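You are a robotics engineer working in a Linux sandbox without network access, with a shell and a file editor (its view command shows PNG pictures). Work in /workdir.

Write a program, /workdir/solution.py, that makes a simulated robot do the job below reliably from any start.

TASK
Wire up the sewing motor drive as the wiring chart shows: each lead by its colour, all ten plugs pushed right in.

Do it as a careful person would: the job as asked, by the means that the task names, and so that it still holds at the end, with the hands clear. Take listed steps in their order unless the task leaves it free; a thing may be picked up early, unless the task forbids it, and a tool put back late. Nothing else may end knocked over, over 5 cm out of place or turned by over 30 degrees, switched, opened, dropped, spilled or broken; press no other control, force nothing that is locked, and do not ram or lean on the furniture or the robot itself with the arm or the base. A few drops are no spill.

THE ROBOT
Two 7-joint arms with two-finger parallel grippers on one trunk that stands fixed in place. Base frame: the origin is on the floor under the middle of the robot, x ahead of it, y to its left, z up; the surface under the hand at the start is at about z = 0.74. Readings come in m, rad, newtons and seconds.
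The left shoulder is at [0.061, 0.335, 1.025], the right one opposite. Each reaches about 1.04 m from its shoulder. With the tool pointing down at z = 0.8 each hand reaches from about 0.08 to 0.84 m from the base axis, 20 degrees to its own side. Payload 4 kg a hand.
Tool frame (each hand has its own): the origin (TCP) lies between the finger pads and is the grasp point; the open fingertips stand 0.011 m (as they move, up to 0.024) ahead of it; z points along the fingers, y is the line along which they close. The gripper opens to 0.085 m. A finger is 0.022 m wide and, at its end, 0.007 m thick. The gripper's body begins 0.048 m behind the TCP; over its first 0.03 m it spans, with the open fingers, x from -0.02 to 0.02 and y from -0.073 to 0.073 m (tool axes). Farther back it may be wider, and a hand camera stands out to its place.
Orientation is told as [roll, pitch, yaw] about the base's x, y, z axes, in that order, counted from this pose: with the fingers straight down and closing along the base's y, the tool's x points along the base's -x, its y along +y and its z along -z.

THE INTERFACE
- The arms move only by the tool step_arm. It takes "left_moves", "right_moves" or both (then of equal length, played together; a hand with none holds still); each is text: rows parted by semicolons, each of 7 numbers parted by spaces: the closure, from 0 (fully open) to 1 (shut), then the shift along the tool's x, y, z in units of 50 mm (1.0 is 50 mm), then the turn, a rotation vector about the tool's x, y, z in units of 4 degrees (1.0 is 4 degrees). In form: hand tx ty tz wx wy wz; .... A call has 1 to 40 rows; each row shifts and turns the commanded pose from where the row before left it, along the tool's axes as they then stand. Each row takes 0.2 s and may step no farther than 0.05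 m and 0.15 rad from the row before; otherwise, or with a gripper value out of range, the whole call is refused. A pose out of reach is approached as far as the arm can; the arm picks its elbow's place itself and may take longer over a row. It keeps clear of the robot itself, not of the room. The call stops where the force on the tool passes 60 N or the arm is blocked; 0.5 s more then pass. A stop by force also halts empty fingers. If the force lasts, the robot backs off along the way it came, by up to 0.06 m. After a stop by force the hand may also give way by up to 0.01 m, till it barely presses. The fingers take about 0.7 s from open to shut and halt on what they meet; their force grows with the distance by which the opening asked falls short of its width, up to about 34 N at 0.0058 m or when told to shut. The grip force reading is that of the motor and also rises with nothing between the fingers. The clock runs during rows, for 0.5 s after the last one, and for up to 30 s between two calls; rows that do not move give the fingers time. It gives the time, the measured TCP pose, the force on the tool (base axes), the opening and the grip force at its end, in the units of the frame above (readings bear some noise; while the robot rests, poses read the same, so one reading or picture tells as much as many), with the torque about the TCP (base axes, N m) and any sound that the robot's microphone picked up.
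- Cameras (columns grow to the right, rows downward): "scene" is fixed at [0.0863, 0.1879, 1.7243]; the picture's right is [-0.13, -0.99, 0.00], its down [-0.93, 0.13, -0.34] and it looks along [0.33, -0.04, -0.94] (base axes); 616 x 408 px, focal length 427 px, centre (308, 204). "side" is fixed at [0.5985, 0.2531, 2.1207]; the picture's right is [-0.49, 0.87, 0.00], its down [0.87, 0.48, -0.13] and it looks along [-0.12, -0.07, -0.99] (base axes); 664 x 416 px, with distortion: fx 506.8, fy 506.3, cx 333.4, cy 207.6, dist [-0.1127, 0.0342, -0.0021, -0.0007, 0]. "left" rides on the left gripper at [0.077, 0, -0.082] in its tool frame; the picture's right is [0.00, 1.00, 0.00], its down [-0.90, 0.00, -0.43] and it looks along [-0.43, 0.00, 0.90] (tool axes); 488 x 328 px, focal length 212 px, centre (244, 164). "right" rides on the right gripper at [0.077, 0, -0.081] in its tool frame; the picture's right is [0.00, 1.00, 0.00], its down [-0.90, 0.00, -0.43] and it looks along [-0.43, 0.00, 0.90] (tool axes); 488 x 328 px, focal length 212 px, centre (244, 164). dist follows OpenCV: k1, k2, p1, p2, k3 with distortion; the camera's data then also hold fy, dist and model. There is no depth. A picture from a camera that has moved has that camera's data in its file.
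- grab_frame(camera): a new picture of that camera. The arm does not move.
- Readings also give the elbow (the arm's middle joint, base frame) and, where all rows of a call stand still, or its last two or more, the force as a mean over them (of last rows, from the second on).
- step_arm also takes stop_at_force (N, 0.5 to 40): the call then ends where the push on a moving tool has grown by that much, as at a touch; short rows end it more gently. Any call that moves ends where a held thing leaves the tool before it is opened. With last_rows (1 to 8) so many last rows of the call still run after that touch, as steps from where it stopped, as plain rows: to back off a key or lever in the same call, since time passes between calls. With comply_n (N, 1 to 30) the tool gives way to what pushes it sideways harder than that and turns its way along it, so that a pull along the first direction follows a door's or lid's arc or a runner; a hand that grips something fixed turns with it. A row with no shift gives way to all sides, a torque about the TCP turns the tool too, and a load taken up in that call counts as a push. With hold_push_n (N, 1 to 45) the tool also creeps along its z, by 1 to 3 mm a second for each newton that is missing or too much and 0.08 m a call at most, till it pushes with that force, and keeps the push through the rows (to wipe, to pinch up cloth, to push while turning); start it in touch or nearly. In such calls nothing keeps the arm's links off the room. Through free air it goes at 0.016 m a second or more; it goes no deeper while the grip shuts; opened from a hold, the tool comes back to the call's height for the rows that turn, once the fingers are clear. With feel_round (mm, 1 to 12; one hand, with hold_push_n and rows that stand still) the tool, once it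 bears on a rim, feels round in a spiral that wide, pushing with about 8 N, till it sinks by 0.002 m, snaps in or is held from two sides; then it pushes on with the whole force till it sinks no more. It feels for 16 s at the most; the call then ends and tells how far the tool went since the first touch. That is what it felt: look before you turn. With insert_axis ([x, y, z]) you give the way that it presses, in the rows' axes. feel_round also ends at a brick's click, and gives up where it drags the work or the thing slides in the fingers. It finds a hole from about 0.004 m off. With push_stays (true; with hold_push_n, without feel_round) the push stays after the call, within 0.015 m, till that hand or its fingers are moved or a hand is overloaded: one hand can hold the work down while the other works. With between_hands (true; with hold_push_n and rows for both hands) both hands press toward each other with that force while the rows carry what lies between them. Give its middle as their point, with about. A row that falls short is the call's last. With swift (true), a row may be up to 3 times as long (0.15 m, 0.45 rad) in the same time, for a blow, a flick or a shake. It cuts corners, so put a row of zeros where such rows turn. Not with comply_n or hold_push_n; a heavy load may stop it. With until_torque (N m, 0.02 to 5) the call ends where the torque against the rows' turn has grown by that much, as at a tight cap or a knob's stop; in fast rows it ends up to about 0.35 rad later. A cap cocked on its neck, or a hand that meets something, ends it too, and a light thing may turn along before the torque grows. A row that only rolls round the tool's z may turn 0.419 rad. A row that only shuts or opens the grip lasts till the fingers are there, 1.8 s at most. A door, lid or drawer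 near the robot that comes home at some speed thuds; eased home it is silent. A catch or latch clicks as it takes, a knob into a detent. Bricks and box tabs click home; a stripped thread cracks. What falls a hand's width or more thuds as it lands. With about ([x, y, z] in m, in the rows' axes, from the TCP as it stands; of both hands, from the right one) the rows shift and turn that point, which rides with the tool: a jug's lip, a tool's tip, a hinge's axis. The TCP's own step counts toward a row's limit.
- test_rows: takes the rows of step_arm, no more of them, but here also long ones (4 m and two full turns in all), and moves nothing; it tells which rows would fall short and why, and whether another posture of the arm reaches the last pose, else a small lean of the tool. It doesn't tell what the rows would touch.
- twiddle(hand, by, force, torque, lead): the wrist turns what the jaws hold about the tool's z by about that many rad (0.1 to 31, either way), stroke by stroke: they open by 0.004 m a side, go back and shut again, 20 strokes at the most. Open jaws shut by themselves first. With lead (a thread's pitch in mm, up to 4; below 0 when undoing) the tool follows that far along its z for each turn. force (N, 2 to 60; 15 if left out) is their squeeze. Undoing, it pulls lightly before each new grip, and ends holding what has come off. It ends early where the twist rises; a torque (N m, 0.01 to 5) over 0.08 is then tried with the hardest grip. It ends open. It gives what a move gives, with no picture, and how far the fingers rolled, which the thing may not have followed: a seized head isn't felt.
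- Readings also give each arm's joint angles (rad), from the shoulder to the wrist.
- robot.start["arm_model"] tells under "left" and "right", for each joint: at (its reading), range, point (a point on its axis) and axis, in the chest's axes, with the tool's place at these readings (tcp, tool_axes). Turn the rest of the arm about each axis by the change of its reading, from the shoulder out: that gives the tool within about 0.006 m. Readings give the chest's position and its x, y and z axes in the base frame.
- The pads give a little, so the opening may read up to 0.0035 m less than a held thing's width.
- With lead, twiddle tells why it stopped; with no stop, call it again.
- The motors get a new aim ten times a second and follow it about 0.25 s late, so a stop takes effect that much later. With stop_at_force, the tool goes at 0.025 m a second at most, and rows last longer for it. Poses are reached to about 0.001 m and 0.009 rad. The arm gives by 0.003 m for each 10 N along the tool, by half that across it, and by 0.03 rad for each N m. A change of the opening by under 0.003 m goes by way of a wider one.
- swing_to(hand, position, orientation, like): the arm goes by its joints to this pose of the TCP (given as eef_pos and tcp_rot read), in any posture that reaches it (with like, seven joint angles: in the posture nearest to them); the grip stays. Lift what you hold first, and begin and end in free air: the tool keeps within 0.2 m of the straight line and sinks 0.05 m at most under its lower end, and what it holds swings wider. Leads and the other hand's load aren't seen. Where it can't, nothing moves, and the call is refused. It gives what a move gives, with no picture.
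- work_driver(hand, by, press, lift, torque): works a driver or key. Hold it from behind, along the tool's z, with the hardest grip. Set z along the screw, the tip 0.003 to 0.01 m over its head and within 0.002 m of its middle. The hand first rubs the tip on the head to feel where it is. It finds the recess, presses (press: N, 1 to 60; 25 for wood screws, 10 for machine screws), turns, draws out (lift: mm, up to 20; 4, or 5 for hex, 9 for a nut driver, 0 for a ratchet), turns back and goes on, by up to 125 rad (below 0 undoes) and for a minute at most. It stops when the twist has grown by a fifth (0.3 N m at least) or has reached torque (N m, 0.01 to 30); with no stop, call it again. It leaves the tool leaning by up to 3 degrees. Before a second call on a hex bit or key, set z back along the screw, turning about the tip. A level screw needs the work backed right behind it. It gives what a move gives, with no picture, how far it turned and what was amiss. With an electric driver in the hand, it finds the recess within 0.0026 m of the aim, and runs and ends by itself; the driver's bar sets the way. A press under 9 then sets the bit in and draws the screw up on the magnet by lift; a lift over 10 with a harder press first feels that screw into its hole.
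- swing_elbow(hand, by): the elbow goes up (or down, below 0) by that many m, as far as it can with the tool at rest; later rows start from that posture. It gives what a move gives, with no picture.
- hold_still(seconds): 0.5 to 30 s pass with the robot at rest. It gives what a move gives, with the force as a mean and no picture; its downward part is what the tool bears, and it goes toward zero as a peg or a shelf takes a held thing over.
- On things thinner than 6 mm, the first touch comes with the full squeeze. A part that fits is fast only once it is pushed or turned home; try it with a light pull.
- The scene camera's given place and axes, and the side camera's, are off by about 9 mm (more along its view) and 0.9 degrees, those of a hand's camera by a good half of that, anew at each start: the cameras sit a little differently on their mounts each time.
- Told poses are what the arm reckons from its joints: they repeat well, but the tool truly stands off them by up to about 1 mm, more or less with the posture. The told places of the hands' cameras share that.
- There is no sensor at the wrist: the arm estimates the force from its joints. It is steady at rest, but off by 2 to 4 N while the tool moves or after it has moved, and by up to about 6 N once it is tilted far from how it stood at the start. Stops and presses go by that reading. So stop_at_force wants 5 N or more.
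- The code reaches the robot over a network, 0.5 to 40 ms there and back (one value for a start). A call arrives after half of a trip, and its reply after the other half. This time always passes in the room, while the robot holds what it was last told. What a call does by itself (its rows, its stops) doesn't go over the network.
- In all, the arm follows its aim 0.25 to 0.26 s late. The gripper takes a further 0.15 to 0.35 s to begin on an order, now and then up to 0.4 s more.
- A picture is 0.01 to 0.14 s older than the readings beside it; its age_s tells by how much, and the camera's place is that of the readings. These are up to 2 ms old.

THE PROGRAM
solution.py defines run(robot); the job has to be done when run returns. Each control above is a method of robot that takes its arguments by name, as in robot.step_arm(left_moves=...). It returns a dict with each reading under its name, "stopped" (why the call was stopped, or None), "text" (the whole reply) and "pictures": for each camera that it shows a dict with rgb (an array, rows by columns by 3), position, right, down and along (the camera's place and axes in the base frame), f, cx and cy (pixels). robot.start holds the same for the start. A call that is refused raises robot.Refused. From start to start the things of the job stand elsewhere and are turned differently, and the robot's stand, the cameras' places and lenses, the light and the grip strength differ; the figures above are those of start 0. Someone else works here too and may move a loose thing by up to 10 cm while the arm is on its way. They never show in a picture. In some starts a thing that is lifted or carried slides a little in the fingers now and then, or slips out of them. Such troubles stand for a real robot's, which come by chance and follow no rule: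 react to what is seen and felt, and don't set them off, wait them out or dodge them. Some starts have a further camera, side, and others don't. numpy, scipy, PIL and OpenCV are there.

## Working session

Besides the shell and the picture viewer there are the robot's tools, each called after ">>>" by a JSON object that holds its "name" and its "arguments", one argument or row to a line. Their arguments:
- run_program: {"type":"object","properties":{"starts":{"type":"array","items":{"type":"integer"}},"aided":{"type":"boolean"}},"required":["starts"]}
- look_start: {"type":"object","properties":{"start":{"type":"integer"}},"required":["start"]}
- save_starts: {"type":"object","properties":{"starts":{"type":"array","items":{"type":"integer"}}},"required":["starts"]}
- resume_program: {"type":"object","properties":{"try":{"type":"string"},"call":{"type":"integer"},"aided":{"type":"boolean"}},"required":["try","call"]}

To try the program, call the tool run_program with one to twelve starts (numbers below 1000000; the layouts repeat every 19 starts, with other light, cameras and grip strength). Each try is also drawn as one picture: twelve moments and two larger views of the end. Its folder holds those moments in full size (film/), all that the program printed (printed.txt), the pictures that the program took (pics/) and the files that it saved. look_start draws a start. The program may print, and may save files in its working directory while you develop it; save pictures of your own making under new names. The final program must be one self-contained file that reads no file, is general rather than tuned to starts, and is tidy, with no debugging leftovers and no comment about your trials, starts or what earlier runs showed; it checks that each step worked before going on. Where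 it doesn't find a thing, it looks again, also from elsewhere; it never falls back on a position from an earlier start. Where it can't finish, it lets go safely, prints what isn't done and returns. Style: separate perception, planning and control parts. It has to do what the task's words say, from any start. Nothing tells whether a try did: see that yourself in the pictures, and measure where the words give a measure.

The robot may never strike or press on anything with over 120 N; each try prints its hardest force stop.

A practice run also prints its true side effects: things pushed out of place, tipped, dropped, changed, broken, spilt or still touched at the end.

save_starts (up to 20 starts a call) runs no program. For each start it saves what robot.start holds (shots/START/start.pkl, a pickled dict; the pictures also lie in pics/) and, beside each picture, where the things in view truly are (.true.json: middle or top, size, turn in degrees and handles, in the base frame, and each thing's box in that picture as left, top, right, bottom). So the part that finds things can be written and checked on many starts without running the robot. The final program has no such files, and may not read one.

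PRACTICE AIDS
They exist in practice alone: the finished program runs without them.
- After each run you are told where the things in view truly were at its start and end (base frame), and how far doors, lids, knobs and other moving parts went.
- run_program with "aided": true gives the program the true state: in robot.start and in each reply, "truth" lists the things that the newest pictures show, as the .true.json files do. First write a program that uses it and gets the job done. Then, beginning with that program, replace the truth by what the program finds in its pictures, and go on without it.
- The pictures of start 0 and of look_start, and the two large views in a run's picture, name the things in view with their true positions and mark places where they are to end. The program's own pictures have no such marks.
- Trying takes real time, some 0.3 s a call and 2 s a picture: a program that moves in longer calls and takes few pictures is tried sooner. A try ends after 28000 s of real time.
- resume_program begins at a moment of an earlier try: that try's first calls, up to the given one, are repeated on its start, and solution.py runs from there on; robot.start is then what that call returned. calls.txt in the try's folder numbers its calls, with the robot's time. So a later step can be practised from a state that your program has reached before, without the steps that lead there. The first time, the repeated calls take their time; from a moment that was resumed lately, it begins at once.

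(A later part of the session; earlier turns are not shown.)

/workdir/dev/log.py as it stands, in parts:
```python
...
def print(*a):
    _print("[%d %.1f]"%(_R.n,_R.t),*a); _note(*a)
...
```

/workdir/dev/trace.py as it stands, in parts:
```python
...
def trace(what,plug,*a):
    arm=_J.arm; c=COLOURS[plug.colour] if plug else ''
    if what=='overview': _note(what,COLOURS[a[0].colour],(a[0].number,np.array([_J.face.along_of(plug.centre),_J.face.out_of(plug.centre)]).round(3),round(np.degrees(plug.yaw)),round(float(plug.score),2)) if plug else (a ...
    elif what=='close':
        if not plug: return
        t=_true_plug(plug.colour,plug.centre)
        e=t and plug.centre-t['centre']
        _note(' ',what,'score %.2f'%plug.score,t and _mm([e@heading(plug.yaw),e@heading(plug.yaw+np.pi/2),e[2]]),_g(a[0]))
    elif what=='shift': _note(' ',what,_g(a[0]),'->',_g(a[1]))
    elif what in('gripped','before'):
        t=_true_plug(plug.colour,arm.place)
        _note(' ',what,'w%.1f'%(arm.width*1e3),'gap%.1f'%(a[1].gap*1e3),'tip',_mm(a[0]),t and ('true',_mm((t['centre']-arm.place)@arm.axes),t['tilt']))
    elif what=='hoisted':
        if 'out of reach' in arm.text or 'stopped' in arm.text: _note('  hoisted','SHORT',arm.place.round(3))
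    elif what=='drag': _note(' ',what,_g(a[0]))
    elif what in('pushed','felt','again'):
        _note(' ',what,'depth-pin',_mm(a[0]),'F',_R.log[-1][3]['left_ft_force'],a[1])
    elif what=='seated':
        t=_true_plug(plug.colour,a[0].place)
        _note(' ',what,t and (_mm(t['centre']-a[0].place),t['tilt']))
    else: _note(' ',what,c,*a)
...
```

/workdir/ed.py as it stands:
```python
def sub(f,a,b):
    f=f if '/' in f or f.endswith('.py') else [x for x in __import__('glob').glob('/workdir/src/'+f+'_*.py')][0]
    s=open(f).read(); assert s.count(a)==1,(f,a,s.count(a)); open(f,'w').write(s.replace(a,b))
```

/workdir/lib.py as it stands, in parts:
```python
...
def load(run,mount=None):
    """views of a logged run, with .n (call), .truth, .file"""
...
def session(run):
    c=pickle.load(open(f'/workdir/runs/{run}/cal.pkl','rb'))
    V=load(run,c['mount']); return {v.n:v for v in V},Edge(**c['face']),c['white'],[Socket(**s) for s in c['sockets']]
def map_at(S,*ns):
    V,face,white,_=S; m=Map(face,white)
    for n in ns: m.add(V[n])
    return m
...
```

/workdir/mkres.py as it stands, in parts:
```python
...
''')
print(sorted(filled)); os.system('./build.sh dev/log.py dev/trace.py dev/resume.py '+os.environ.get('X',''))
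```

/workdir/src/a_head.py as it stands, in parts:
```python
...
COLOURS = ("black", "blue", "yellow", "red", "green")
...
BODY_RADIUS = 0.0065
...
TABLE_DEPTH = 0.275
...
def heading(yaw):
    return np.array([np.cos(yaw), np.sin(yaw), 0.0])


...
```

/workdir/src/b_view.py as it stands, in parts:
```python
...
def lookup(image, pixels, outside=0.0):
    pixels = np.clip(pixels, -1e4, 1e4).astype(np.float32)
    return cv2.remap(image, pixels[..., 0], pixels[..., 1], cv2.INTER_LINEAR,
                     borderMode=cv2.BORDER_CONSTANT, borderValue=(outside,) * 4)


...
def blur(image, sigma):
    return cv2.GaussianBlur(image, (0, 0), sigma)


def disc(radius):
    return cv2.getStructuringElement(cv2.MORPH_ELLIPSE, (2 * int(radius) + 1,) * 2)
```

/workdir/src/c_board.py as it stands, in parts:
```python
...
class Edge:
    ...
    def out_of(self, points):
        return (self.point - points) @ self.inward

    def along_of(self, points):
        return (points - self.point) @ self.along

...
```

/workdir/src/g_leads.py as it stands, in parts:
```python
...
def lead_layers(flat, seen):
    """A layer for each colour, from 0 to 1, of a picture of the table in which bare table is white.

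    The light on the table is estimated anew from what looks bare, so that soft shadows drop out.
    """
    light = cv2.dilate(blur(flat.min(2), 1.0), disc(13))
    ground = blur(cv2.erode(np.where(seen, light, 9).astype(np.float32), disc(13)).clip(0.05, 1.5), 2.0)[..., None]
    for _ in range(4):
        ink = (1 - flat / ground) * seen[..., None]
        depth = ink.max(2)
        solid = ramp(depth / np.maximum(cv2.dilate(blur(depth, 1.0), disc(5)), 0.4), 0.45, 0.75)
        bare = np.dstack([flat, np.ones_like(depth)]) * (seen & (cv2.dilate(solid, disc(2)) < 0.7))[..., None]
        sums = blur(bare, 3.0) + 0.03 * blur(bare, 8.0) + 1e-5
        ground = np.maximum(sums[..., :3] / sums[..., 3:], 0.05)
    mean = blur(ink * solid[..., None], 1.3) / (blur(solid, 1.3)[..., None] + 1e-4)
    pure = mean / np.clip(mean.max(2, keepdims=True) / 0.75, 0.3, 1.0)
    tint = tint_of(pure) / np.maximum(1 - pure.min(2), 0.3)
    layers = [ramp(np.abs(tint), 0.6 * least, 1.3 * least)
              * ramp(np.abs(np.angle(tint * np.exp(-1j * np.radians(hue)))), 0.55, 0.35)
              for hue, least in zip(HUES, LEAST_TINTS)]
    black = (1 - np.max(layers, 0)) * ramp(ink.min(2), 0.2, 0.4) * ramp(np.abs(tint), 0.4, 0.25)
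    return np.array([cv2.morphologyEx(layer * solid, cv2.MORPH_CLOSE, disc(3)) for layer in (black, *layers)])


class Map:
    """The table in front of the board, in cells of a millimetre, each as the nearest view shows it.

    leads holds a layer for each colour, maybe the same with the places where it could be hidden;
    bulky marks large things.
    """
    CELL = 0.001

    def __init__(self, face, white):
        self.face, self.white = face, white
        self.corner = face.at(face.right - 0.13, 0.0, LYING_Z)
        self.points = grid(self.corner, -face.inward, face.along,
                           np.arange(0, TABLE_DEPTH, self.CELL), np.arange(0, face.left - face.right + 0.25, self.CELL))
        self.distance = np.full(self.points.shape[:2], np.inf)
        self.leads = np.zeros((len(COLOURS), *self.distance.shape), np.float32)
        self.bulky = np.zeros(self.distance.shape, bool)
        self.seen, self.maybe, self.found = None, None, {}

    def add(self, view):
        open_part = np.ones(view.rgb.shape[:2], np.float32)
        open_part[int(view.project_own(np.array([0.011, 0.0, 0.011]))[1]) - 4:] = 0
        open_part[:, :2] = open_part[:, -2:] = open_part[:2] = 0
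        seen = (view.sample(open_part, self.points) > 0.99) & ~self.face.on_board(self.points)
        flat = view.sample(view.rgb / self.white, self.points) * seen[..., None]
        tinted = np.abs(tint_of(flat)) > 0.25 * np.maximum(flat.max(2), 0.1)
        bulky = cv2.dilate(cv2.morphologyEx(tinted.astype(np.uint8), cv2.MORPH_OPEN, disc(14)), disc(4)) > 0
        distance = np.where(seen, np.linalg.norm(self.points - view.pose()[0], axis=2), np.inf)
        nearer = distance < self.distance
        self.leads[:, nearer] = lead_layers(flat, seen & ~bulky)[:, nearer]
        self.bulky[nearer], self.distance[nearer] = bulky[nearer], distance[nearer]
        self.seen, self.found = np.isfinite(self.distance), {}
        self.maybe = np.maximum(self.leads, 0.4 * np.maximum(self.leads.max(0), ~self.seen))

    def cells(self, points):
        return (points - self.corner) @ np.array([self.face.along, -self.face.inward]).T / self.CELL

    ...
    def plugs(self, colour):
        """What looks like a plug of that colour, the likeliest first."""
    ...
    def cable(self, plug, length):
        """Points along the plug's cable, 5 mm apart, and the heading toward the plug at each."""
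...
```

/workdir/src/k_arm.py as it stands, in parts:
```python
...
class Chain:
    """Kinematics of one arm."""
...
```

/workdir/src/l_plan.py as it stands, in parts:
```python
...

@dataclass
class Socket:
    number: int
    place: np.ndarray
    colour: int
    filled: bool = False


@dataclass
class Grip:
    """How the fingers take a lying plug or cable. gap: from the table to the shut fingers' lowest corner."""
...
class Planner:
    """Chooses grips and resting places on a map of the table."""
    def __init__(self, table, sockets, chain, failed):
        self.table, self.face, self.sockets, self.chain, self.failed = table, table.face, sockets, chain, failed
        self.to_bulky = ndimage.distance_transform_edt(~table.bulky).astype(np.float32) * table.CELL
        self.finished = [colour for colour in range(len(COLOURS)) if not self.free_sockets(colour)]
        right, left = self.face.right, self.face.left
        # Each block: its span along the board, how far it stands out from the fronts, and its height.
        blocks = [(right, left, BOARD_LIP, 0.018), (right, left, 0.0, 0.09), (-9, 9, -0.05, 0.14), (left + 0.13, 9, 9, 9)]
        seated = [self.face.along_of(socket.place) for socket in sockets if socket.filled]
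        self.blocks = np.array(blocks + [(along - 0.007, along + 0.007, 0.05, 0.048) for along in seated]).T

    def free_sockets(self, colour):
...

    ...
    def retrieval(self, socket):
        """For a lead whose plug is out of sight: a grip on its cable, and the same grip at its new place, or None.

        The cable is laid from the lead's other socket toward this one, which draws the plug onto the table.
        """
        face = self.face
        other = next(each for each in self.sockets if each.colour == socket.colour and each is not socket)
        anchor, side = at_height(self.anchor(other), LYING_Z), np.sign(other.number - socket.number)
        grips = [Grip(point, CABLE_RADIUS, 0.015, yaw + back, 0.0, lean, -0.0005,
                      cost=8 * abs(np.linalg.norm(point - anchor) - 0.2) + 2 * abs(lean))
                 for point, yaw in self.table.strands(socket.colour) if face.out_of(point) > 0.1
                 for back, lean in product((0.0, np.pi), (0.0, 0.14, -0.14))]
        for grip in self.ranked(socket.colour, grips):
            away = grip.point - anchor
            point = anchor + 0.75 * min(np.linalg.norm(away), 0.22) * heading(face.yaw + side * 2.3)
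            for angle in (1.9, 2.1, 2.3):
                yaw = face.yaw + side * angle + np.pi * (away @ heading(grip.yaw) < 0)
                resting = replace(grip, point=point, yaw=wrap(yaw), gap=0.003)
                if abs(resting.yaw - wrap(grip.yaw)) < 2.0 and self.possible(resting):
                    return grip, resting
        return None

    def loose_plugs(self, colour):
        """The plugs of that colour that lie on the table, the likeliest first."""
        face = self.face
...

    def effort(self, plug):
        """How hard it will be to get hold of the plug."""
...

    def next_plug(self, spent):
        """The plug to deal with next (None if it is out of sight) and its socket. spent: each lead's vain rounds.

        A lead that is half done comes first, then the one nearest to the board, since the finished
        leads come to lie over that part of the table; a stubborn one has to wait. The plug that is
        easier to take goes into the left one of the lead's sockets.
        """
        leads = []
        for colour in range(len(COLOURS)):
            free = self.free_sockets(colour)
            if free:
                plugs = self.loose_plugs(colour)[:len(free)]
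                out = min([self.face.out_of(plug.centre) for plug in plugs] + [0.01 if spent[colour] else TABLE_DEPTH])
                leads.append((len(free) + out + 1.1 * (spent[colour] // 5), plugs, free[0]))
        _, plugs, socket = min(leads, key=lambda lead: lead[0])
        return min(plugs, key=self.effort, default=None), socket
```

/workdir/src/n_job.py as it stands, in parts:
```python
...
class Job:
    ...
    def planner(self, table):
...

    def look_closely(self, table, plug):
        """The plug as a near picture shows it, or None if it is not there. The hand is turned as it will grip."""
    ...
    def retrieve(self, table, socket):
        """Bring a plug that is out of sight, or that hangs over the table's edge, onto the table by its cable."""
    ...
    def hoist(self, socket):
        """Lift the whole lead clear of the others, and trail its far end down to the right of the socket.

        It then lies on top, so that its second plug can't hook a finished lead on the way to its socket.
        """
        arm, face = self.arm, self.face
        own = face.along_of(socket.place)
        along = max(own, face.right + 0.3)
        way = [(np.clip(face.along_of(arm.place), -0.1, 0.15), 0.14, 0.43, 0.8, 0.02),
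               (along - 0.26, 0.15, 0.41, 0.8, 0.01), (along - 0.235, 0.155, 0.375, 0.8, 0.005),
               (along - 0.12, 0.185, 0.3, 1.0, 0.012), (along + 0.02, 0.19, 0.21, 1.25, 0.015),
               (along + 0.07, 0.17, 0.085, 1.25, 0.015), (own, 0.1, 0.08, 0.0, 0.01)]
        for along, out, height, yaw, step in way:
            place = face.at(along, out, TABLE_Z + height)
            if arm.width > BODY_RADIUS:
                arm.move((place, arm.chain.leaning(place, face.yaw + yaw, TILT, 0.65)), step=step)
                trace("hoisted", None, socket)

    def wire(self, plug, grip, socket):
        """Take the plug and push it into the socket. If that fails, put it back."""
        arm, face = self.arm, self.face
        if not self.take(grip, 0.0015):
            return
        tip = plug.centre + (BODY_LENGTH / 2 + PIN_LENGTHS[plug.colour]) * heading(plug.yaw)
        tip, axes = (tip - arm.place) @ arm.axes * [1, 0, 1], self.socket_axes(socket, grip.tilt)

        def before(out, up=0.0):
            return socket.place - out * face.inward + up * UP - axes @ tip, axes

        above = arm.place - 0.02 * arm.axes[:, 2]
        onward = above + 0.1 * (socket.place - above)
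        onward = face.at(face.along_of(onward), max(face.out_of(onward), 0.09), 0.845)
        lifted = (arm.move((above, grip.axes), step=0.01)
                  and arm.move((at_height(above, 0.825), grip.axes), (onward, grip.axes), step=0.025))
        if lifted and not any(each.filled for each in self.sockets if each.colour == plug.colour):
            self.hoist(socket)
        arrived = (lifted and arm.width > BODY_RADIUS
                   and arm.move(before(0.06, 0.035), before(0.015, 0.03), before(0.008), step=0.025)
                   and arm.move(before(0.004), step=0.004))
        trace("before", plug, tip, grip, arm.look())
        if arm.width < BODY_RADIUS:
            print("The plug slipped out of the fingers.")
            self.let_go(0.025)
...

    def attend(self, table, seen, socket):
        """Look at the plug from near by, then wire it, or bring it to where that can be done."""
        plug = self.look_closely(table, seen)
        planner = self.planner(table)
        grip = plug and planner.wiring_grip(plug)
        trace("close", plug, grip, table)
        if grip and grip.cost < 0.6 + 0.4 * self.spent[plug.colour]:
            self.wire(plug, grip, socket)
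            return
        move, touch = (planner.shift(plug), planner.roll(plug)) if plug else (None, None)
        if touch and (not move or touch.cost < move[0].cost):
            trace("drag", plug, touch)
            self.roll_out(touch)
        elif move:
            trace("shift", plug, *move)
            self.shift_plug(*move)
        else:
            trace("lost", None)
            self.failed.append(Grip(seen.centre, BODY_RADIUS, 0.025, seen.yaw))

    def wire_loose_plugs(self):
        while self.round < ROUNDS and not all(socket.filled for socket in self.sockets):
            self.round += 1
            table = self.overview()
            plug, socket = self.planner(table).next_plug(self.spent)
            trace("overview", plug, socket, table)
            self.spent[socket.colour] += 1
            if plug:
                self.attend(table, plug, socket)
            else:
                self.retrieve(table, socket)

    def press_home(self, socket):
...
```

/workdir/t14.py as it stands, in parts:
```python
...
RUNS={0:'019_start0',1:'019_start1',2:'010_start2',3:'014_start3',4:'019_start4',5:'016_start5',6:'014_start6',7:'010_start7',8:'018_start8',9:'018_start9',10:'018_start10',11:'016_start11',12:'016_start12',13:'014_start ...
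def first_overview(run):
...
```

View /workdir/view/a.png

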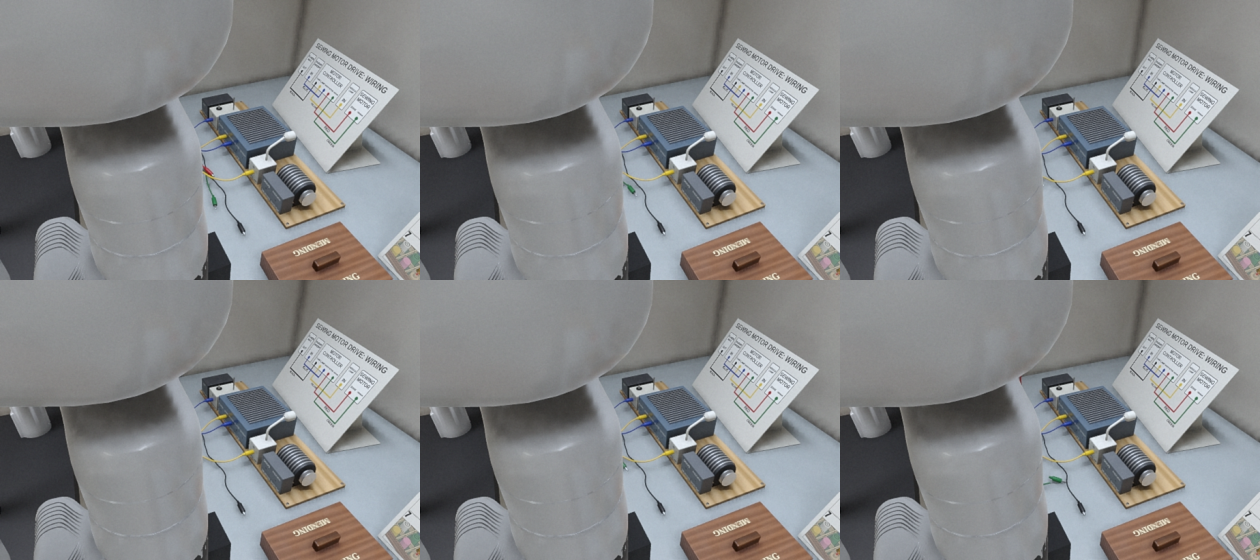

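```bash
cd /workdir && python3 - <<'E'
from ed import sub
sub('g','''    return np.array([cv2.morphologyEx(layer * solid, cv2.MORPH_CLOSE, disc(3)) for layer in (black, *layers)])''','''    return np.array([black, *layers]) * solid''')
sub('g','''    leads holds a layer for each colour, maybe the same with the places where it could be hidden;
    bulky marks large things.''','''    shown holds a layer for each colour, leads the same with small gaps shut, and maybe the same with
    the places where it could be hidden; bulky marks large things.''')
sub('g','''        self.leads = np.zeros((len(COLOURS)''','''        self.shown = np.zeros((len(COLOURS)''')
sub('g','''        self.seen, self.maybe, self.found = None, None, {}''','''        self.seen, self.leads, self.maybe, self.found = None, None, None, {}''')
sub('g','''        self.leads[:, nearer] = lead_layers(flat, seen & ~bulky)[:, nearer]
''','''        self.shown[:, nearer] = lead_layers(flat, seen & ~bulky)[:, nearer]
        self.leads = np.array([cv2.morphologyEx(layer, cv2.MORPH_CLOSE, disc(3)) for layer in self.shown])
''')
E
cat > t15.py <<'E'
from t14 import *
def hidden(m,colour):
    out=np.zeros(5); P=m.plugs(colour)[:2]; tr=[]
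    for plug in P:
        pts,yaws=m.cable(plug,0.36 if len(P)==1 else 0.18)
        pts=np.vstack([plug.centre,pts]); 
        fine=np.concatenate([np.linspace(a,b,int(round(np.linalg.norm(a-b)/0.001)),endpoint=False) for a,b in zip(pts,pts[1:])])
        c=m.cells(fine)[:,None]
        own=lookup(cv2.dilate(m.shown[colour],disc(1)),c)[:,0]
        out+=[np.maximum(lookup(l,c)[:,0]-own,0).sum() for l in m.shown]; tr.append(fine)
    return out,tr
if __name__=='__main__':
  ims=[]
  for k,run in RUNS.items():
    S=session(run); ns=first_overview(run); m=map_at(S,*ns)
    H=[hidden(m,c) for c in range(5)]; N='kbyrg'
    print(k,' '.join(f'{N[b]}/{N[a]}:{H[a][0][b]:.0f}' for a in range(5) for b in range(5) if H[a][0][b]>0.7))
E
python3 t15.py
```

```text
0 g/k:1 k/g:18
1 g/k:3 b/g:73
2 b/k:42
3 
4 y/k:5 r/k:8 g/k:3 y/b:13 g/y:118 y/r:6 g/r:1 k/g:38 y/g:9 r/g:9
5 
6 g/k:17
7 
8 
9 b/g:6
10 b/k:26 k/y:4
11 b/k:6 y/r:5
12 y/k:4 y/g:19
13 b/k:24 b/g:29
14 b/k:14 r/y:12
15 
16 b/k:16
17 b/k:53 k/b:17
18 b/k:63 k/b:2 y/b:29 k/y:3 b/y:111 y/r:1 g/r:4
```

```bash
cd /workdir && cp old/v2/g_leads.py src/g_leads.py && python3 - <<'E'
from ed import sub
sub('g','''    def strands(self, colour):''','''    def overlaps(self):
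        """For each two colours, the length of the stretch on which their leads cross or touch.

        Leads that are wound round each other have a long one.
        """
        near = []
        for layer in self.leads:
            pieces, _ = ndimage.label(blur(layer, 1.0) > 0.5)
            large = np.bincount(pieces.ravel())[pieces] > 100
            near.append(cv2.dilate((large & (pieces > 0)).astype(np.uint8), disc(3)) > 0)
        lengths = np.zeros((len(COLOURS), len(COLOURS)))
        for one, other in combinations(range(len(COLOURS)), 2):
            points = self.points[near[one] & near[other]]
            lengths[one, other] = np.linalg.norm(np.ptp(points, axis=0)) if len(points) else 0.0
        return lengths + lengths.T

    def strands(self, colour):''')
sub('a','import islice','import combinations, islice')
E
cat > t15.py <<'E'
from t14 import *
import glob
N='kbyrg'
for k in range(19):
  for run in sorted(glob.glob(f'runs/01[04689]_start{k}'))[-3:]:
    run=run[5:]
    S=session(run); ns=first_overview(run); m=map_at(S,*ns); O=m.overlaps()
    print(k,' '.join(f'{N[a]}{N[b]}:{O[a,b]*1e3:.0f}' for a in range(5) for b in range(a) if O[a,b]>0)); break
E
python3 t15.py
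```

```text
0 bk:21 gk:187
1 gk:20 gb:25
2 bk:212
3 ry:26 gk:42
4 yb:19 rk:10 ry:21 gk:14 gy:9 gr:111
5 
6 yk:16 gk:122
7 bk:77
8 gk:142
9 bk:26 yb:6 ry:15 gb:27
10 bk:93 yk:29 rk:23 ry:9 gk:13
11 bk:104 ry:138
12 yk:22 yb:8 gk:60 gy:36
13 bk:166 gb:164
14 bk:26 ry:29
15 gk:172
16 bk:31 gy:26
17 bk:112
18 bk:121 yb:60 gr:28
```

```bash
cd /workdir && python3 - <<'E'
from ed import sub
s=open('src/l_plan.py').read()
c=s.index('    def next_plug(self')
s=s[:c]+'''    def tangle(self, colour):
        """Over what length the lead may be wound round loose ones."""
        lengths = [self.overlaps[colour, other] for other in range(len(COLOURS)) if len(self.free_sockets(other)) == 2]
        return sum(length for length in lengths if length > 0.045)

    def turn_of(self, colour):
        """The lead's place in the order of work: the lower, the sooner.

        A lead that is half done or reaches the table's edge comes first. Then come tangled ones, and
        those nearest to the board, since the finished leads come to lie over that part of the table.
        """
        outs = [self.face.out_of(plug.centre) for plug in self.loose_plugs(colour)[:2]]
        if len(self.free_sockets(colour)) == 1 or self.table.reaches_edge(colour):
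            return len(self.free_sockets(colour)) - 3
        return min(outs, default=TABLE_DEPTH) - min(3 * self.tangle(colour), 0.9)

    def next_step(self, spent):
        """What to deal with next. spent: each lead's vain rounds; a stubborn lead has to wait.

        A lead is hoisted on the way to its left socket, unless it could carry another one off the table.
        """
        colour = min((colour for colour in range(len(COLOURS)) if self.free_sockets(colour)),
                     key=lambda colour: self.turn_of(colour) + 3 * (spent[colour] // 6) - 0.3 * (spent[colour] > 0))
        free = self.free_sockets(colour)
        plug = min(self.loose_plugs(colour)[:len(free)], key=self.effort, default=None)
        hoist = len(free) == 2 and (not self.tangle(colour) or self.overlaps[colour, self.finished].any())
        points_right = plug is not None and heading(plug.yaw) @ self.face.along < 0
        return Step(plug, free[-1] if points_right and not hoist else free[0], hoist)
'''
open('src/l_plan.py','w').write(s)
sub('l','''@dataclass
class Grip:''','''@dataclass
class Step:
    """A plug (None if it is out of sight), its socket, and whether its lead is to be hoisted on the way."""
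    plug: Plug | None
    socket: Socket
    hoist: bool


@dataclass
class Grip:''')
sub('l','''        right, left = self.face.right''','''        self.overlaps = table.overlaps()
        right, left = self.face.right''')
sub('l',''' for point, yaw in self.table.strands(socket.colour) if face.out_of(point) > 0.1
''',''' for point, yaw in self.table.strands(socket.colour) if np.linalg.norm(point - anchor) > 0.1
''')
sub('g','''    def overlaps(self):''','''    def reaches_edge(self, colour):
        """Whether the lead runs out of the map at the table's front edge."""
        return (self.leads[colour][self.face.out_of(self.points) > TABLE_DEPTH - 0.02] > 0.7).sum() > 20

    def overlaps(self):''')
sub('n','''            plug, socket = self.planner(table).next_plug(self.spent)
            trace("overview", plug, socket, table)
            self.spent[socket.colour] += 1
            if plug:
                self.attend(table, plug, socket)
            else:
                self.retrieve(table, socket)
''','''            step = self.planner(table).next_step(self.spent)
            trace("overview", step.plug, step.socket, step.hoist)
            self.spent[step.socket.colour] += 1
            if step.plug:
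                self.attend(table, step)
            else:
                self.retrieve(table, step.socket)
''')
sub('n','''    def attend(self, table, seen, socket):''','''    def attend(self, table, step):''')
sub('n','''self.look_closely(table, seen)''','''self.look_closely(table, step.plug)''')
sub('n','''self.wire(plug, grip, socket)''','''self.wire(replace(step, plug=plug), grip)''')
sub('n','''Grip(seen.centre, BODY_RADIUS, 0.025, seen.yaw)''','''Grip(step.plug.centre, BODY_RADIUS, 0.025, step.plug.yaw)''')
sub('n','''    def wire(self, plug, grip, socket):
        """Take the plug and push it into the socket. If that fails, put it back."""
        arm, face = self.arm, self.face
''','''    def wire(self, step, grip):
        """Take the plug and push it into its socket. If that fails, put it back."""
        arm, face, plug, socket = self.arm, self.face, step.plug, step.socket
''')
sub('n','''if lifted and not any(each.filled for each in self.sockets if each.colour == plug.colour):''','''if lifted and step.hoist:''')
s=open('src/n_job.py').read()
a=s.index('        own = face.along_of(socket.place)'); b=s.index('        for along, out, height, yaw, step in way')
s=s[:a]+'''        last = max(face.along_of(socket.place), face.right + 0.28)
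        first = max(last - 0.31, face.right + 0.03)
        alongs = [np.clip(face.along_of(arm.place), -0.1, 0.15), *(first + (last - first) * np.array([0, 0.1, 0.5, 0.93, 1]))]
        way = zip(alongs, (0.13, 0.15, 0.155, 0.18, 0.17, 0.1), (0.43, 0.41, 0.375, 0.3, 0.21, 0.11),
                  (0.8, 0.8, 0.8, 0.9, 0.7, 0.3), (0.02, 0.011, 0.006, 0.012, 0.015, 0.015))
'''+s[b:]
open('src/n_job.py','w').write(s)
sub('dev/trace.py',"round(float(plug.score),2)) if plug","round(float(plug.score),2),'H' if a[1] else '') if plug")
E
cat > t15.py <<'E'
from t14 import *
import glob,time
N='kbyrg'; st=pickle.load(open('shots/12/start.pkl','rb'))
for k,run in RUNS.items():
    S=session(run); ns=first_overview(run); m=map_at(S,*ns); so=S[3]
    for s in so: s.filled=False
    t=time.time(); P=Planner(m,so,Chain(st,'left'),[]); t=time.time()-t; s=P.next_step(Counter())
    print(k,N[s.plug.colour],s.socket.number,s.hoist,'out %.3f'%m.face.out_of(s.plug.centre),'effort %.1f'%P.effort(s.plug),[N[c] for c in range(5) if m.reaches_edge(c)],'%.2f'%t)
E
python3 t15.py; python3 --version
```

```text
0 k 3 False out 0.052 effort 0.3 [] 0.01
1 g 7 True out 0.132 effort 0.6 [] 0.02
2 k 1 False out 0.081 effort 0.4 [] 0.01
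3 b 2 True out 0.047 effort 1.3 [] 0.01
4 r 6 False out 0.068 effort 0.1 [] 0.02
5 b 2 True out 0.084 effort 0.0 [] 0.01
6 k 3 False out 0.062 effort 0.2 [] 0.01
7 b 2 False out 0.078 effort 0.0 [] 0.01
8 k 3 False out 0.076 effort 0.1 [] 0.01
9 k 1 True out 0.034 effort 1.4 [] 0.01
10 b 2 False out 0.025 effort 2.9 [] 0.01
11 k 3 False out 0.043 effort 1.5 [] 0.01
12 k 1 False out 0.093 effort 0.1 [] 0.01
13 b 2 False out 0.065 effort 1.2 [] 0.01
14 b 2 True out 0.068 effort 0.1 [] 0.02
15 k 3 False out 0.101 effort 0.1 [] 0.01
16 k 1 True out 0.053 effort 1.4 [] 0.01
17 k 3 False out 0.095 effort 0.3 [] 0.01
18 b 2 False out 0.075 effort 0.1 [] 0.01
Python 3.13.15
```

```bash
cd /workdir && ls && cat build.sh && wc -l src/*.py && cat src/a_head.py src/l_plan.py
```

```text
__pycache__
build.sh
cal.pkl
cal2.pkl
dev
ed.py
lib.py
mkres.py
mont.py
old
pics
pics.py
runs
sh.py
shots
solution.py
sq.py
src
start0
t1.py
t10.py
t11.py
t12.py
t13.py
t14.py
t15.py
t2.py
t3.py
t4.py
t5.py
t6.py
t7.py
t8.py
t9.py
tr.py
view
#!/bin/bash
# build.sh [dev files...]: src + dev overlays -> solution.py
cd /workdir
cat src/*.py "$@" > solution.py
python3 -m py_compile solution.py && wc -l solution.py
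   73 src/a_head.py
   55 src/b_view.py
   76 src/c_board.py
   50 src/d_fingers.py
   82 src/e_sockets.py
   44 src/f_chart.py
  172 src/g_leads.py
   69 src/k_arm.py
  279 src/l_plan.py
   78 src/m_arm.py
  305 src/n_job.py
   12 src/z_run.py
 1295 total
"""Wire up the sewing motor drive: ten plugs, each into the socket that the chart shows."""
from collections import Counter
from dataclasses import dataclass, replace
from itertools import combinations, islice, product

import cv2
import numpy as np
from scipy import ndimage
from scipy.optimize import least_squares
from scipy.spatial.transform import Rotation

# The workplace and its parts (m).
TABLE_Z = 0.74
COLOURS = ("black", "blue", "yellow", "red", "green")
HUES = np.array([227.0, 54.0, 359.0, 132.0])
LEAST_TINTS = (0.25, 0.42, 0.42, 0.16)
BODY_RADIUS = 0.0065
BODY_LENGTH = 0.024
BOOT_LENGTH = 0.012
PIN_LENGTHS = (0.0095, 0.0095, 0.0095, 0.0095, 0.014)
CABLE_RADIUS = 0.002
LYING_Z = TABLE_Z + BODY_RADIUS
BOARD_LIP = 0.008
TABLE_DEPTH = 0.275

# The hand (m, tool frame).
OPEN_WIDTH = 0.0852
FINGERTIP = 0.024
FINGER_HALF = 0.011
FINGER_THICKNESS = 0.007
CAMERA_IN_TOOL = np.array([0.077, 0.0, -0.0813])
CAMERA_AXES = np.array([[0.0, 1.0, 0.0], [-0.9026, 0.0, -0.4305], [-0.4305, 0.0, 0.9026]]).T
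FINGERS_DOWN = np.diag([-1.0, 1.0, -1.0])
UP = np.array([0.0, 0.0, 1.0])

# A plug is held a little behind its middle, with the fingers tilted so that the hand keeps off the fronts.
GRIP_BEHIND = 0.004
TILT = 0.14


class Trouble(Exception):
    """A step that did not work and that cannot be mended."""


# ------------------------------------------------------------------ geometry

def turn(vector):
    return Rotation.from_rotvec(vector).as_matrix()


def turn_vector(matrix):
    return Rotation.from_matrix(matrix).as_rotvec()


def heading(yaw):
    return np.array([np.cos(yaw), np.sin(yaw), 0.0])


def yaw_of(vector):
    return np.arctan2(vector[..., 1], vector[..., 0])


def wrap(angle):
    return (angle + np.pi) % (2 * np.pi) - np.pi


def attitude(yaw, tilt=0.0, lean=0.0):
    """Tool axes with the camera trailing the heading yaw; the fingers tilt ahead and lean to the left."""
    return turn([0, 0, yaw]) @ turn([lean, 0, 0]) @ turn([0, -tilt, 0]) @ FINGERS_DOWN


def at_height(point, z):
    return np.array([point[0], point[1], z])


# ------------------------------------------------------------------ planning: grips

@dataclass
class Socket:
    number: int
    place: np.ndarray
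    colour: int
    filled: bool = False


@dataclass
class Step:
    """A plug (None if it is out of sight), its socket, and whether its lead is to be hoisted on the way."""
    plug: Plug | None
    socket: Socket
    hoist: bool


@dataclass
class Grip:
    """How the fingers take a lying plug or cable. gap: from the table to the shut fingers' lowest corner."""
    point: np.ndarray
    radius: float
    opening: float
    yaw: float
    tilt: float = 0.0
    lean: float = 0.0
    gap: float = 0.0
    cost: float = 0.0

    @property
    def axes(self):
        return attitude(self.yaw, self.tilt, self.lean)

    @property
    def hold(self):
        """Where the gripped point lies in the tool frame."""
        x, up = FINGER_HALF * np.clip(3 * (self.tilt - np.clip(self.tilt, -TILT, TILT)), -0.7, 0.7), self.axes[2]
        corner = np.array([FINGER_HALF, self.radius + FINGER_THICKNESS])
        lowest = FINGERTIP * up[2] - corner @ np.abs(up[:2]) - x * up[0]
        return np.array([x, 0.0, (lowest - self.gap + self.radius) / up[2]])

    @property
    def place(self):
        return at_height(self.point, TABLE_Z + self.radius) - self.axes @ self.hold


def hand_outline(opening):
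    """Points on the outside of the hand and of its camera (tool frame)."""
    back, half = np.arange(0.0, 0.16, 0.008), opening / 2
    wide = np.interp(back, [0.0, 0.02, 0.047, 0.09, 0.11, 0.16], [0.007 + half, 0.01 + half, 0.031 + half, 0.066, 0.066, 0.045])
    deep = np.interp(back, [0.03, 0.04, 0.09, 0.1], [FINGER_HALF, 0.018, 0.02, 0.04])
    quarter = np.vstack([np.c_[np.full_like(back, FINGER_HALF), wide, FINGERTIP - back],
                         np.c_[deep, np.minimum(wide, 0.03), FINGERTIP - back]])
    camera = CAMERA_IN_TOOL + np.array(list(product((-0.025, 0.025), repeat=3)))
    return np.vstack([camera] + [quarter * [x, y, 1] for x, y in product((-1, 1), repeat=2)])


class Planner:
    """Chooses grips and resting places on a map of the table."""

    def __init__(self, table, sockets, chain, failed):
        self.table, self.face, self.sockets, self.chain, self.failed = table, table.face, sockets, chain, failed
        self.to_bulky = ndimage.distance_transform_edt(~table.bulky).astype(np.float32) * table.CELL
        self.finished = [colour for colour in range(len(COLOURS)) if not self.free_sockets(colour)]
        self.overlaps = table.overlaps()
        right, left = self.face.right, self.face.left
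        # Each block: its span along the board, how far it stands out from the fronts, and its height.
        blocks = [(right, left, BOARD_LIP, 0.018), (right, left, 0.0, 0.09), (-9, 9, -0.05, 0.14), (left + 0.13, 9, 9, 9)]
        seated = [self.face.along_of(socket.place) for socket in sockets if socket.filled]
        self.blocks = np.array(blocks + [(along - 0.007, along + 0.007, 0.05, 0.048) for along in seated]).T

    def free_sockets(self, colour):
        return [socket for socket in self.sockets if socket.colour == colour and not socket.filled]

    def anchor(self, socket):
        """Where the cable leaves a plug that sits in the socket."""
        return socket.place - (BODY_LENGTH + BOOT_LENGTH) * self.face.inward

    def clearance(self, place, axes, opening):
        """The least room between the hand and what is not a loose lead."""
        points = place + hand_outline(opening) @ axes.T
        along, out, height = (part[:, None] for part in
                              (self.face.along_of(points), self.face.out_of(points), points[:, 2] - TABLE_Z))
        first, last, stands_out, top = self.blocks
        to_blocks = np.max([first - along, along - last, out - stands_out, height - top], 0)
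        to_bulky = np.maximum(lookup(self.to_bulky, self.table.cells(points)[:, None], 1.0), height - 0.08)
        return min(to_blocks.min(), to_bulky.min())

    def possible(self, grip, room=0.004):
        place, axes = grip.place, grip.axes
        return (self.chain.reaches(place, axes) and abs(wrap(grip.yaw - self.face.yaw)) < 3.05
                and self.clearance(place, axes, grip.opening) > room)

    def crowding(self, colour, grips):
        """For each grip, how much other leads are in the fingers' way; from 1 on it is likely to fail.

        Fingers that stay above the cables on the table mind only plugs, and what lies on top.
        All keep away from finished leads, which would be pulled out if they got caught.
        """
        others = np.delete(self.table.leads, colour, 0).max(0)
        finished = self.table.leads[self.finished].max(0, initial=0)
        plugs = blur(others, 4.0) - 0.05
        costs = np.zeros(len(grips))
        for kind in {(grip.radius, grip.opening, grip.gap) for grip in grips}:
            alike = [index for index, grip in enumerate(grips) if (grip.radius, grip.opening, grip.gap) == kind]
            poses = np.array([grips[index].point for index in alike]), [grips[index].yaw for index in alike]
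            radius, outer = kind[0], kind[1] / 2 + FINGER_THICKNESS
            low = 3 if kind[2] > CABLE_RADIUS else 25
            for layer, across, weight in ((others, (radius - 0.002, outer), low),
                                          (self.table.leads[colour], (radius + 0.005, outer), low),
                                          (plugs, (radius, outer + 0.002), 25), (others, (0.0, radius / 2), 15)):
                way = patch((-FINGER_HALF - 0.002, FINGER_HALF + 0.002), across)
                costs[alike] += weight * ramp(self.table.under(layer, way, *poses), 0.5, 0.8).mean(1)
            around = patch((-0.02 - 2.5 * radius, 0.02 + 2.5 * radius), (0.0, outer + 0.002))
            costs[alike] += 40 * ramp(self.table.under(finished, around, *poses), 0.5, 0.8).mean(1)
        return costs

    def failures(self, grip):
        """How often a grip has failed at that spot; one of another kind counts for less."""
        return sum(1.0 if grip.gap == other.gap else 0.3 for other in self.failed
                   if np.linalg.norm((grip.point - other.point)[:2]) < 0.015)

    def ranked(self, colour, grips):
        """The grips that are possible, the best first and one for each spot."""
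        for grip, crowding in zip(grips, self.crowding(colour, grips)):
            grip.cost += crowding + self.failures(grip)
        spots = set()
        for grip in sorted(grips, key=lambda each: each.cost):
            if tuple(grip.point) not in spots and self.possible(grip):
                spots.add(tuple(grip.point))
                yield grip

    def wiring_grip(self, plug):
        """A grip that is good for pushing the plug in, or None: a deep one, or one that stays above the cables."""
        kinds = [(GRIP_BEHIND, TILT, lean, 0.0) for lean in (0.0, 0.07, -0.07, 0.13, -0.13)]
        kinds.append((GRIP_BEHIND + 0.002, TILT / 2, 0.0, 0.0035))
        grips = [Grip(plug.centre - behind * heading(plug.yaw), BODY_RADIUS, opening, plug.yaw, tilt, lean, gap,
                      cost=abs(lean) + 80 * gap + 0.1 * (opening < 0.025))
                 for opening in (0.025, 0.021) for behind, tilt, lean, gap in kinds]
        return next(self.ranked(plug.colour, grips), None)

    def shifting_grips(self, plug):
        """Grips on the plug or its cable that are good for moving the plug elsewhere, the best first."""
        grips = [Grip(plug.centre + shift * heading(plug.yaw), BODY_RADIUS, opening, plug.yaw + back, 0.0, lean, gap,
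                      cost=abs(lean) + 10 * abs(shift) + 0.1 * back + 100 * max(gap, 0) + 0.1 * (opening < 0.024))
                 for shift, opening, back in product((0.0, 0.008, -0.008), (0.024, 0.021), (0.0, np.pi))
                 for lean, gap in [(0.0, 0.004)] + [(lean, -0.0005) for lean in np.radians([0, 8, -8, 14, -14, 20, -20])]]
        points, yaws = self.table.cable(plug, 0.3)
        for index in range(2, len(points), 2):
            grips += [Grip(points[index], CABLE_RADIUS, 0.015, yaws[index] + back + askew, tilt, lean, -0.0005,
                           cost=0.5 + 0.03 * index + 2 * abs(lean) + abs(askew) + abs(tilt))
                      for back, askew, tilt, lean in
                      product((0.0, np.pi), (0.0, 0.3, -0.3), (0.0, 0.45, -0.45), (0.0, 0.14, -0.14))]
        return self.ranked(plug.colour, grips)

    def shift(self, plug):
        """A grip for moving the plug and the same grip at its new place, or None."""
        moves = ((grip, self.resting_grip(plug, grip)) for grip in islice(self.shifting_grips(plug), 12))
        return next((move for move in moves if move[1]), None)

    def roll(self, plug):
        """The shut fingertips on top of a plug that lies close to the board, or None."""
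        along, out = self.face.along_of(plug.centre), self.face.out_of(plug.centre)
        touches = [Grip(self.face.at(along + aside, out + nearer), 0.0, 0.0, self.face.yaw, tilt, gap=0.0115)
                   for tilt, aside, nearer in product((0.1, 0.25), (0.0, 0.007, -0.007), np.arange(-0.006, 0.007, 0.002))]
        touch = next((touch for touch in touches if out < 0.05 and self.possible(touch, 0.0015)), None)
        return touch and replace(touch, cost=1.2 + self.failures(touch))

    def strain(self, plug, centres):
        """How near the seated cables come to being taut if the plug is carried to each of these places.

        That is its own cable, and that of any finished lead which lies close enough to get caught.
        """
        strain = np.zeros(len(centres))
        for colour in range(len(COLOURS)):
            ends = [self.anchor(socket) for socket in self.sockets if socket.filled and socket.colour == colour]
            length = sum(np.linalg.norm(centres - end, axis=1) for end in ends)
            near = self.table.under(self.table.leads[colour], patch((-0.06, 0.04), (0.0, 0.02)), plug.centre, plug.yaw)
            if colour == plug.colour or (len(ends) == 2 and near.max() > 0.7):
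                strain += np.maximum(length - 0.28, 0)
        return strain

    def resting_grip(self, plug, grip):
        """The grip as it will be when the plug is laid down, or None.

        A good place is near, well in view and free, even if the plug springs back from a twist,
        and it leaves the stiff cable neither bent nor pushed.
        """
        span = np.arange(-0.15, 0.151, 0.01)
        by_cable = np.linalg.norm(plug.centre - grip.point)
        ahead, aside, twists = (part.ravel() for part in np.meshgrid(
            span, span, np.radians(np.arange(-90, 91, 22.5) if by_cable < 0.06 else [0.0])))
        shifts = np.c_[ahead, aside, 0 * ahead]
        follows = np.interp(by_cable, [0.06, 0.16], [1.0, 0.6])
        sprung = plug.centre + follows * shifts
        centres = grip.point + follows * shifts + Rotation.from_euler("z", twists[:, None]).apply(plug.centre - grip.point)
        yaws, anchor = plug.yaw + twists, self.table.cable(plug, 0.15)[0][-1]
        taken = np.maximum(np.delete(self.table.leads, plug.colour, 0).max(0), ~self.table.seen | self.table.bulky)
        taken = blur(taken + self.table.leads[self.finished].max(0, initial=0), 4.0)
        around = patch((-0.03, 0.025), (0.002, 0.028), 0.005)
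        stretch = np.linalg.norm(centres - anchor, axis=1) - np.linalg.norm(plug.centre - anchor)
        costs = (8 * self.table.under(taken, around, centres, yaws, 1.0).mean(1)
                 + 5 * self.table.under(taken, around, sprung, np.full_like(yaws, plug.yaw), 1.0).mean(1)
                 + 4 * np.linalg.norm(shifts, axis=1) + 5 * np.maximum(-stretch, 0) + 0.15 * np.abs(twists)
                 + 0.5 * np.abs(wrap(yaws - yaw_of(centres - anchor))) + 40 * self.strain(plug, centres)
                 + 40 * np.maximum(np.abs(self.face.out_of(centres) - 0.155) - 0.07, 0))
        for index in np.argsort(costs)[:1500]:
            resting = replace(grip, point=grip.point + shifts[index], yaw=grip.yaw + twists[index], gap=0.003)
            later = Grip(centres[index], BODY_RADIUS, 0.025, yaws[index], TILT)
            if np.linalg.norm(centres[index] - plug.centre) > 0.02 and self.possible(resting) and self.possible(later, 0.02):
                return resting
        return None

    def retrieval(self, socket):
        """For a lead whose plug is out of sight: a grip on its cable, and the same grip at its new place, or None.

        The cable is laid from the lead's other socket toward this one, which draws the plug onto the table.
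        """
        face = self.face
        other = next(each for each in self.sockets if each.colour == socket.colour and each is not socket)
        anchor, side = at_height(self.anchor(other), LYING_Z), np.sign(other.number - socket.number)
        grips = [Grip(point, CABLE_RADIUS, 0.015, yaw + back, 0.0, lean, -0.0005,
                      cost=8 * abs(np.linalg.norm(point - anchor) - 0.2) + 2 * abs(lean))
                 for point, yaw in self.table.strands(socket.colour) if np.linalg.norm(point - anchor) > 0.1
                 for back, lean in product((0.0, np.pi), (0.0, 0.14, -0.14))]
        for grip in self.ranked(socket.colour, grips):
            away = grip.point - anchor
            point = anchor + 0.75 * min(np.linalg.norm(away), 0.22) * heading(face.yaw + side * 2.3)
            for angle in (1.9, 2.1, 2.3):
                yaw = face.yaw + side * angle + np.pi * (away @ heading(grip.yaw) < 0)
                resting = replace(grip, point=point, yaw=wrap(yaw), gap=0.003)
                if abs(resting.yaw - wrap(grip.yaw)) < 2.0 and self.possible(resting):
                    return grip, resting
        return None

    def loose_plugs(self, colour):
        """The plugs of that colour that lie on the table, the likeliest first."""
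        face = self.face
        seated = [face.along_of(socket.place) for socket in self.sockets if socket.filled and socket.colour == colour]
        plugs = [plug for plug in self.table.plugs(colour) if face.out_of(plug.centre) > max(
            [BOARD_LIP + 0.004] + [0.05 for along in seated if abs(face.along_of(plug.centre) - along) < 0.035])]
        return sorted(plugs, key=lambda plug: 0.1 * self.failures(Grip(plug.centre, 0.0, 0.0, plug.yaw)) - plug.score)

    def effort(self, plug):
        """How hard it will be to get hold of the plug."""
        grip, other = self.wiring_grip(plug), next(self.shifting_grips(plug), None)
        return min(grip.cost if grip else 9, 1 + other.cost if other else 9, 3) + 3 * (1 - plug.score)

    def tangle(self, colour):
        """Over what length the lead may be wound round loose ones."""
        lengths = [self.overlaps[colour, other] for other in range(len(COLOURS)) if len(self.free_sockets(other)) == 2]
        return sum(length for length in lengths if length > 0.045)

    def turn_of(self, colour):
        """The lead's place in the order of work: the lower, the sooner.

        A lead that is half done or reaches the table's edge comes first. Then come tangled ones, and
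        those nearest to the board, since the finished leads come to lie over that part of the table.
        """
        outs = [self.face.out_of(plug.centre) for plug in self.loose_plugs(colour)[:2]]
        if len(self.free_sockets(colour)) == 1 or self.table.reaches_edge(colour):
            return len(self.free_sockets(colour)) - 3
        return min(outs, default=TABLE_DEPTH) - min(3 * self.tangle(colour), 0.9)

    def next_step(self, spent):
        """What to deal with next. spent: each lead's vain rounds; a stubborn lead has to wait.

        A lead is hoisted on the way to its left socket, unless it could carry another one off the table.
        """
        colour = min((colour for colour in range(len(COLOURS)) if self.free_sockets(colour)),
                     key=lambda colour: self.turn_of(colour) + 3 * (spent[colour] // 6) - 0.3 * (spent[colour] > 0))
        free = self.free_sockets(colour)
        plug = min(self.loose_plugs(colour)[:len(free)], key=self.effort, default=None)
        hoist = len(free) == 2 and (not self.tangle(colour) or self.overlaps[colour, self.finished].any())
        points_right = plug is not None and heading(plug.yaw) @ self.face.along < 0
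        return Step(plug, free[-1] if points_right and not hoist else free[0], hoist)
```

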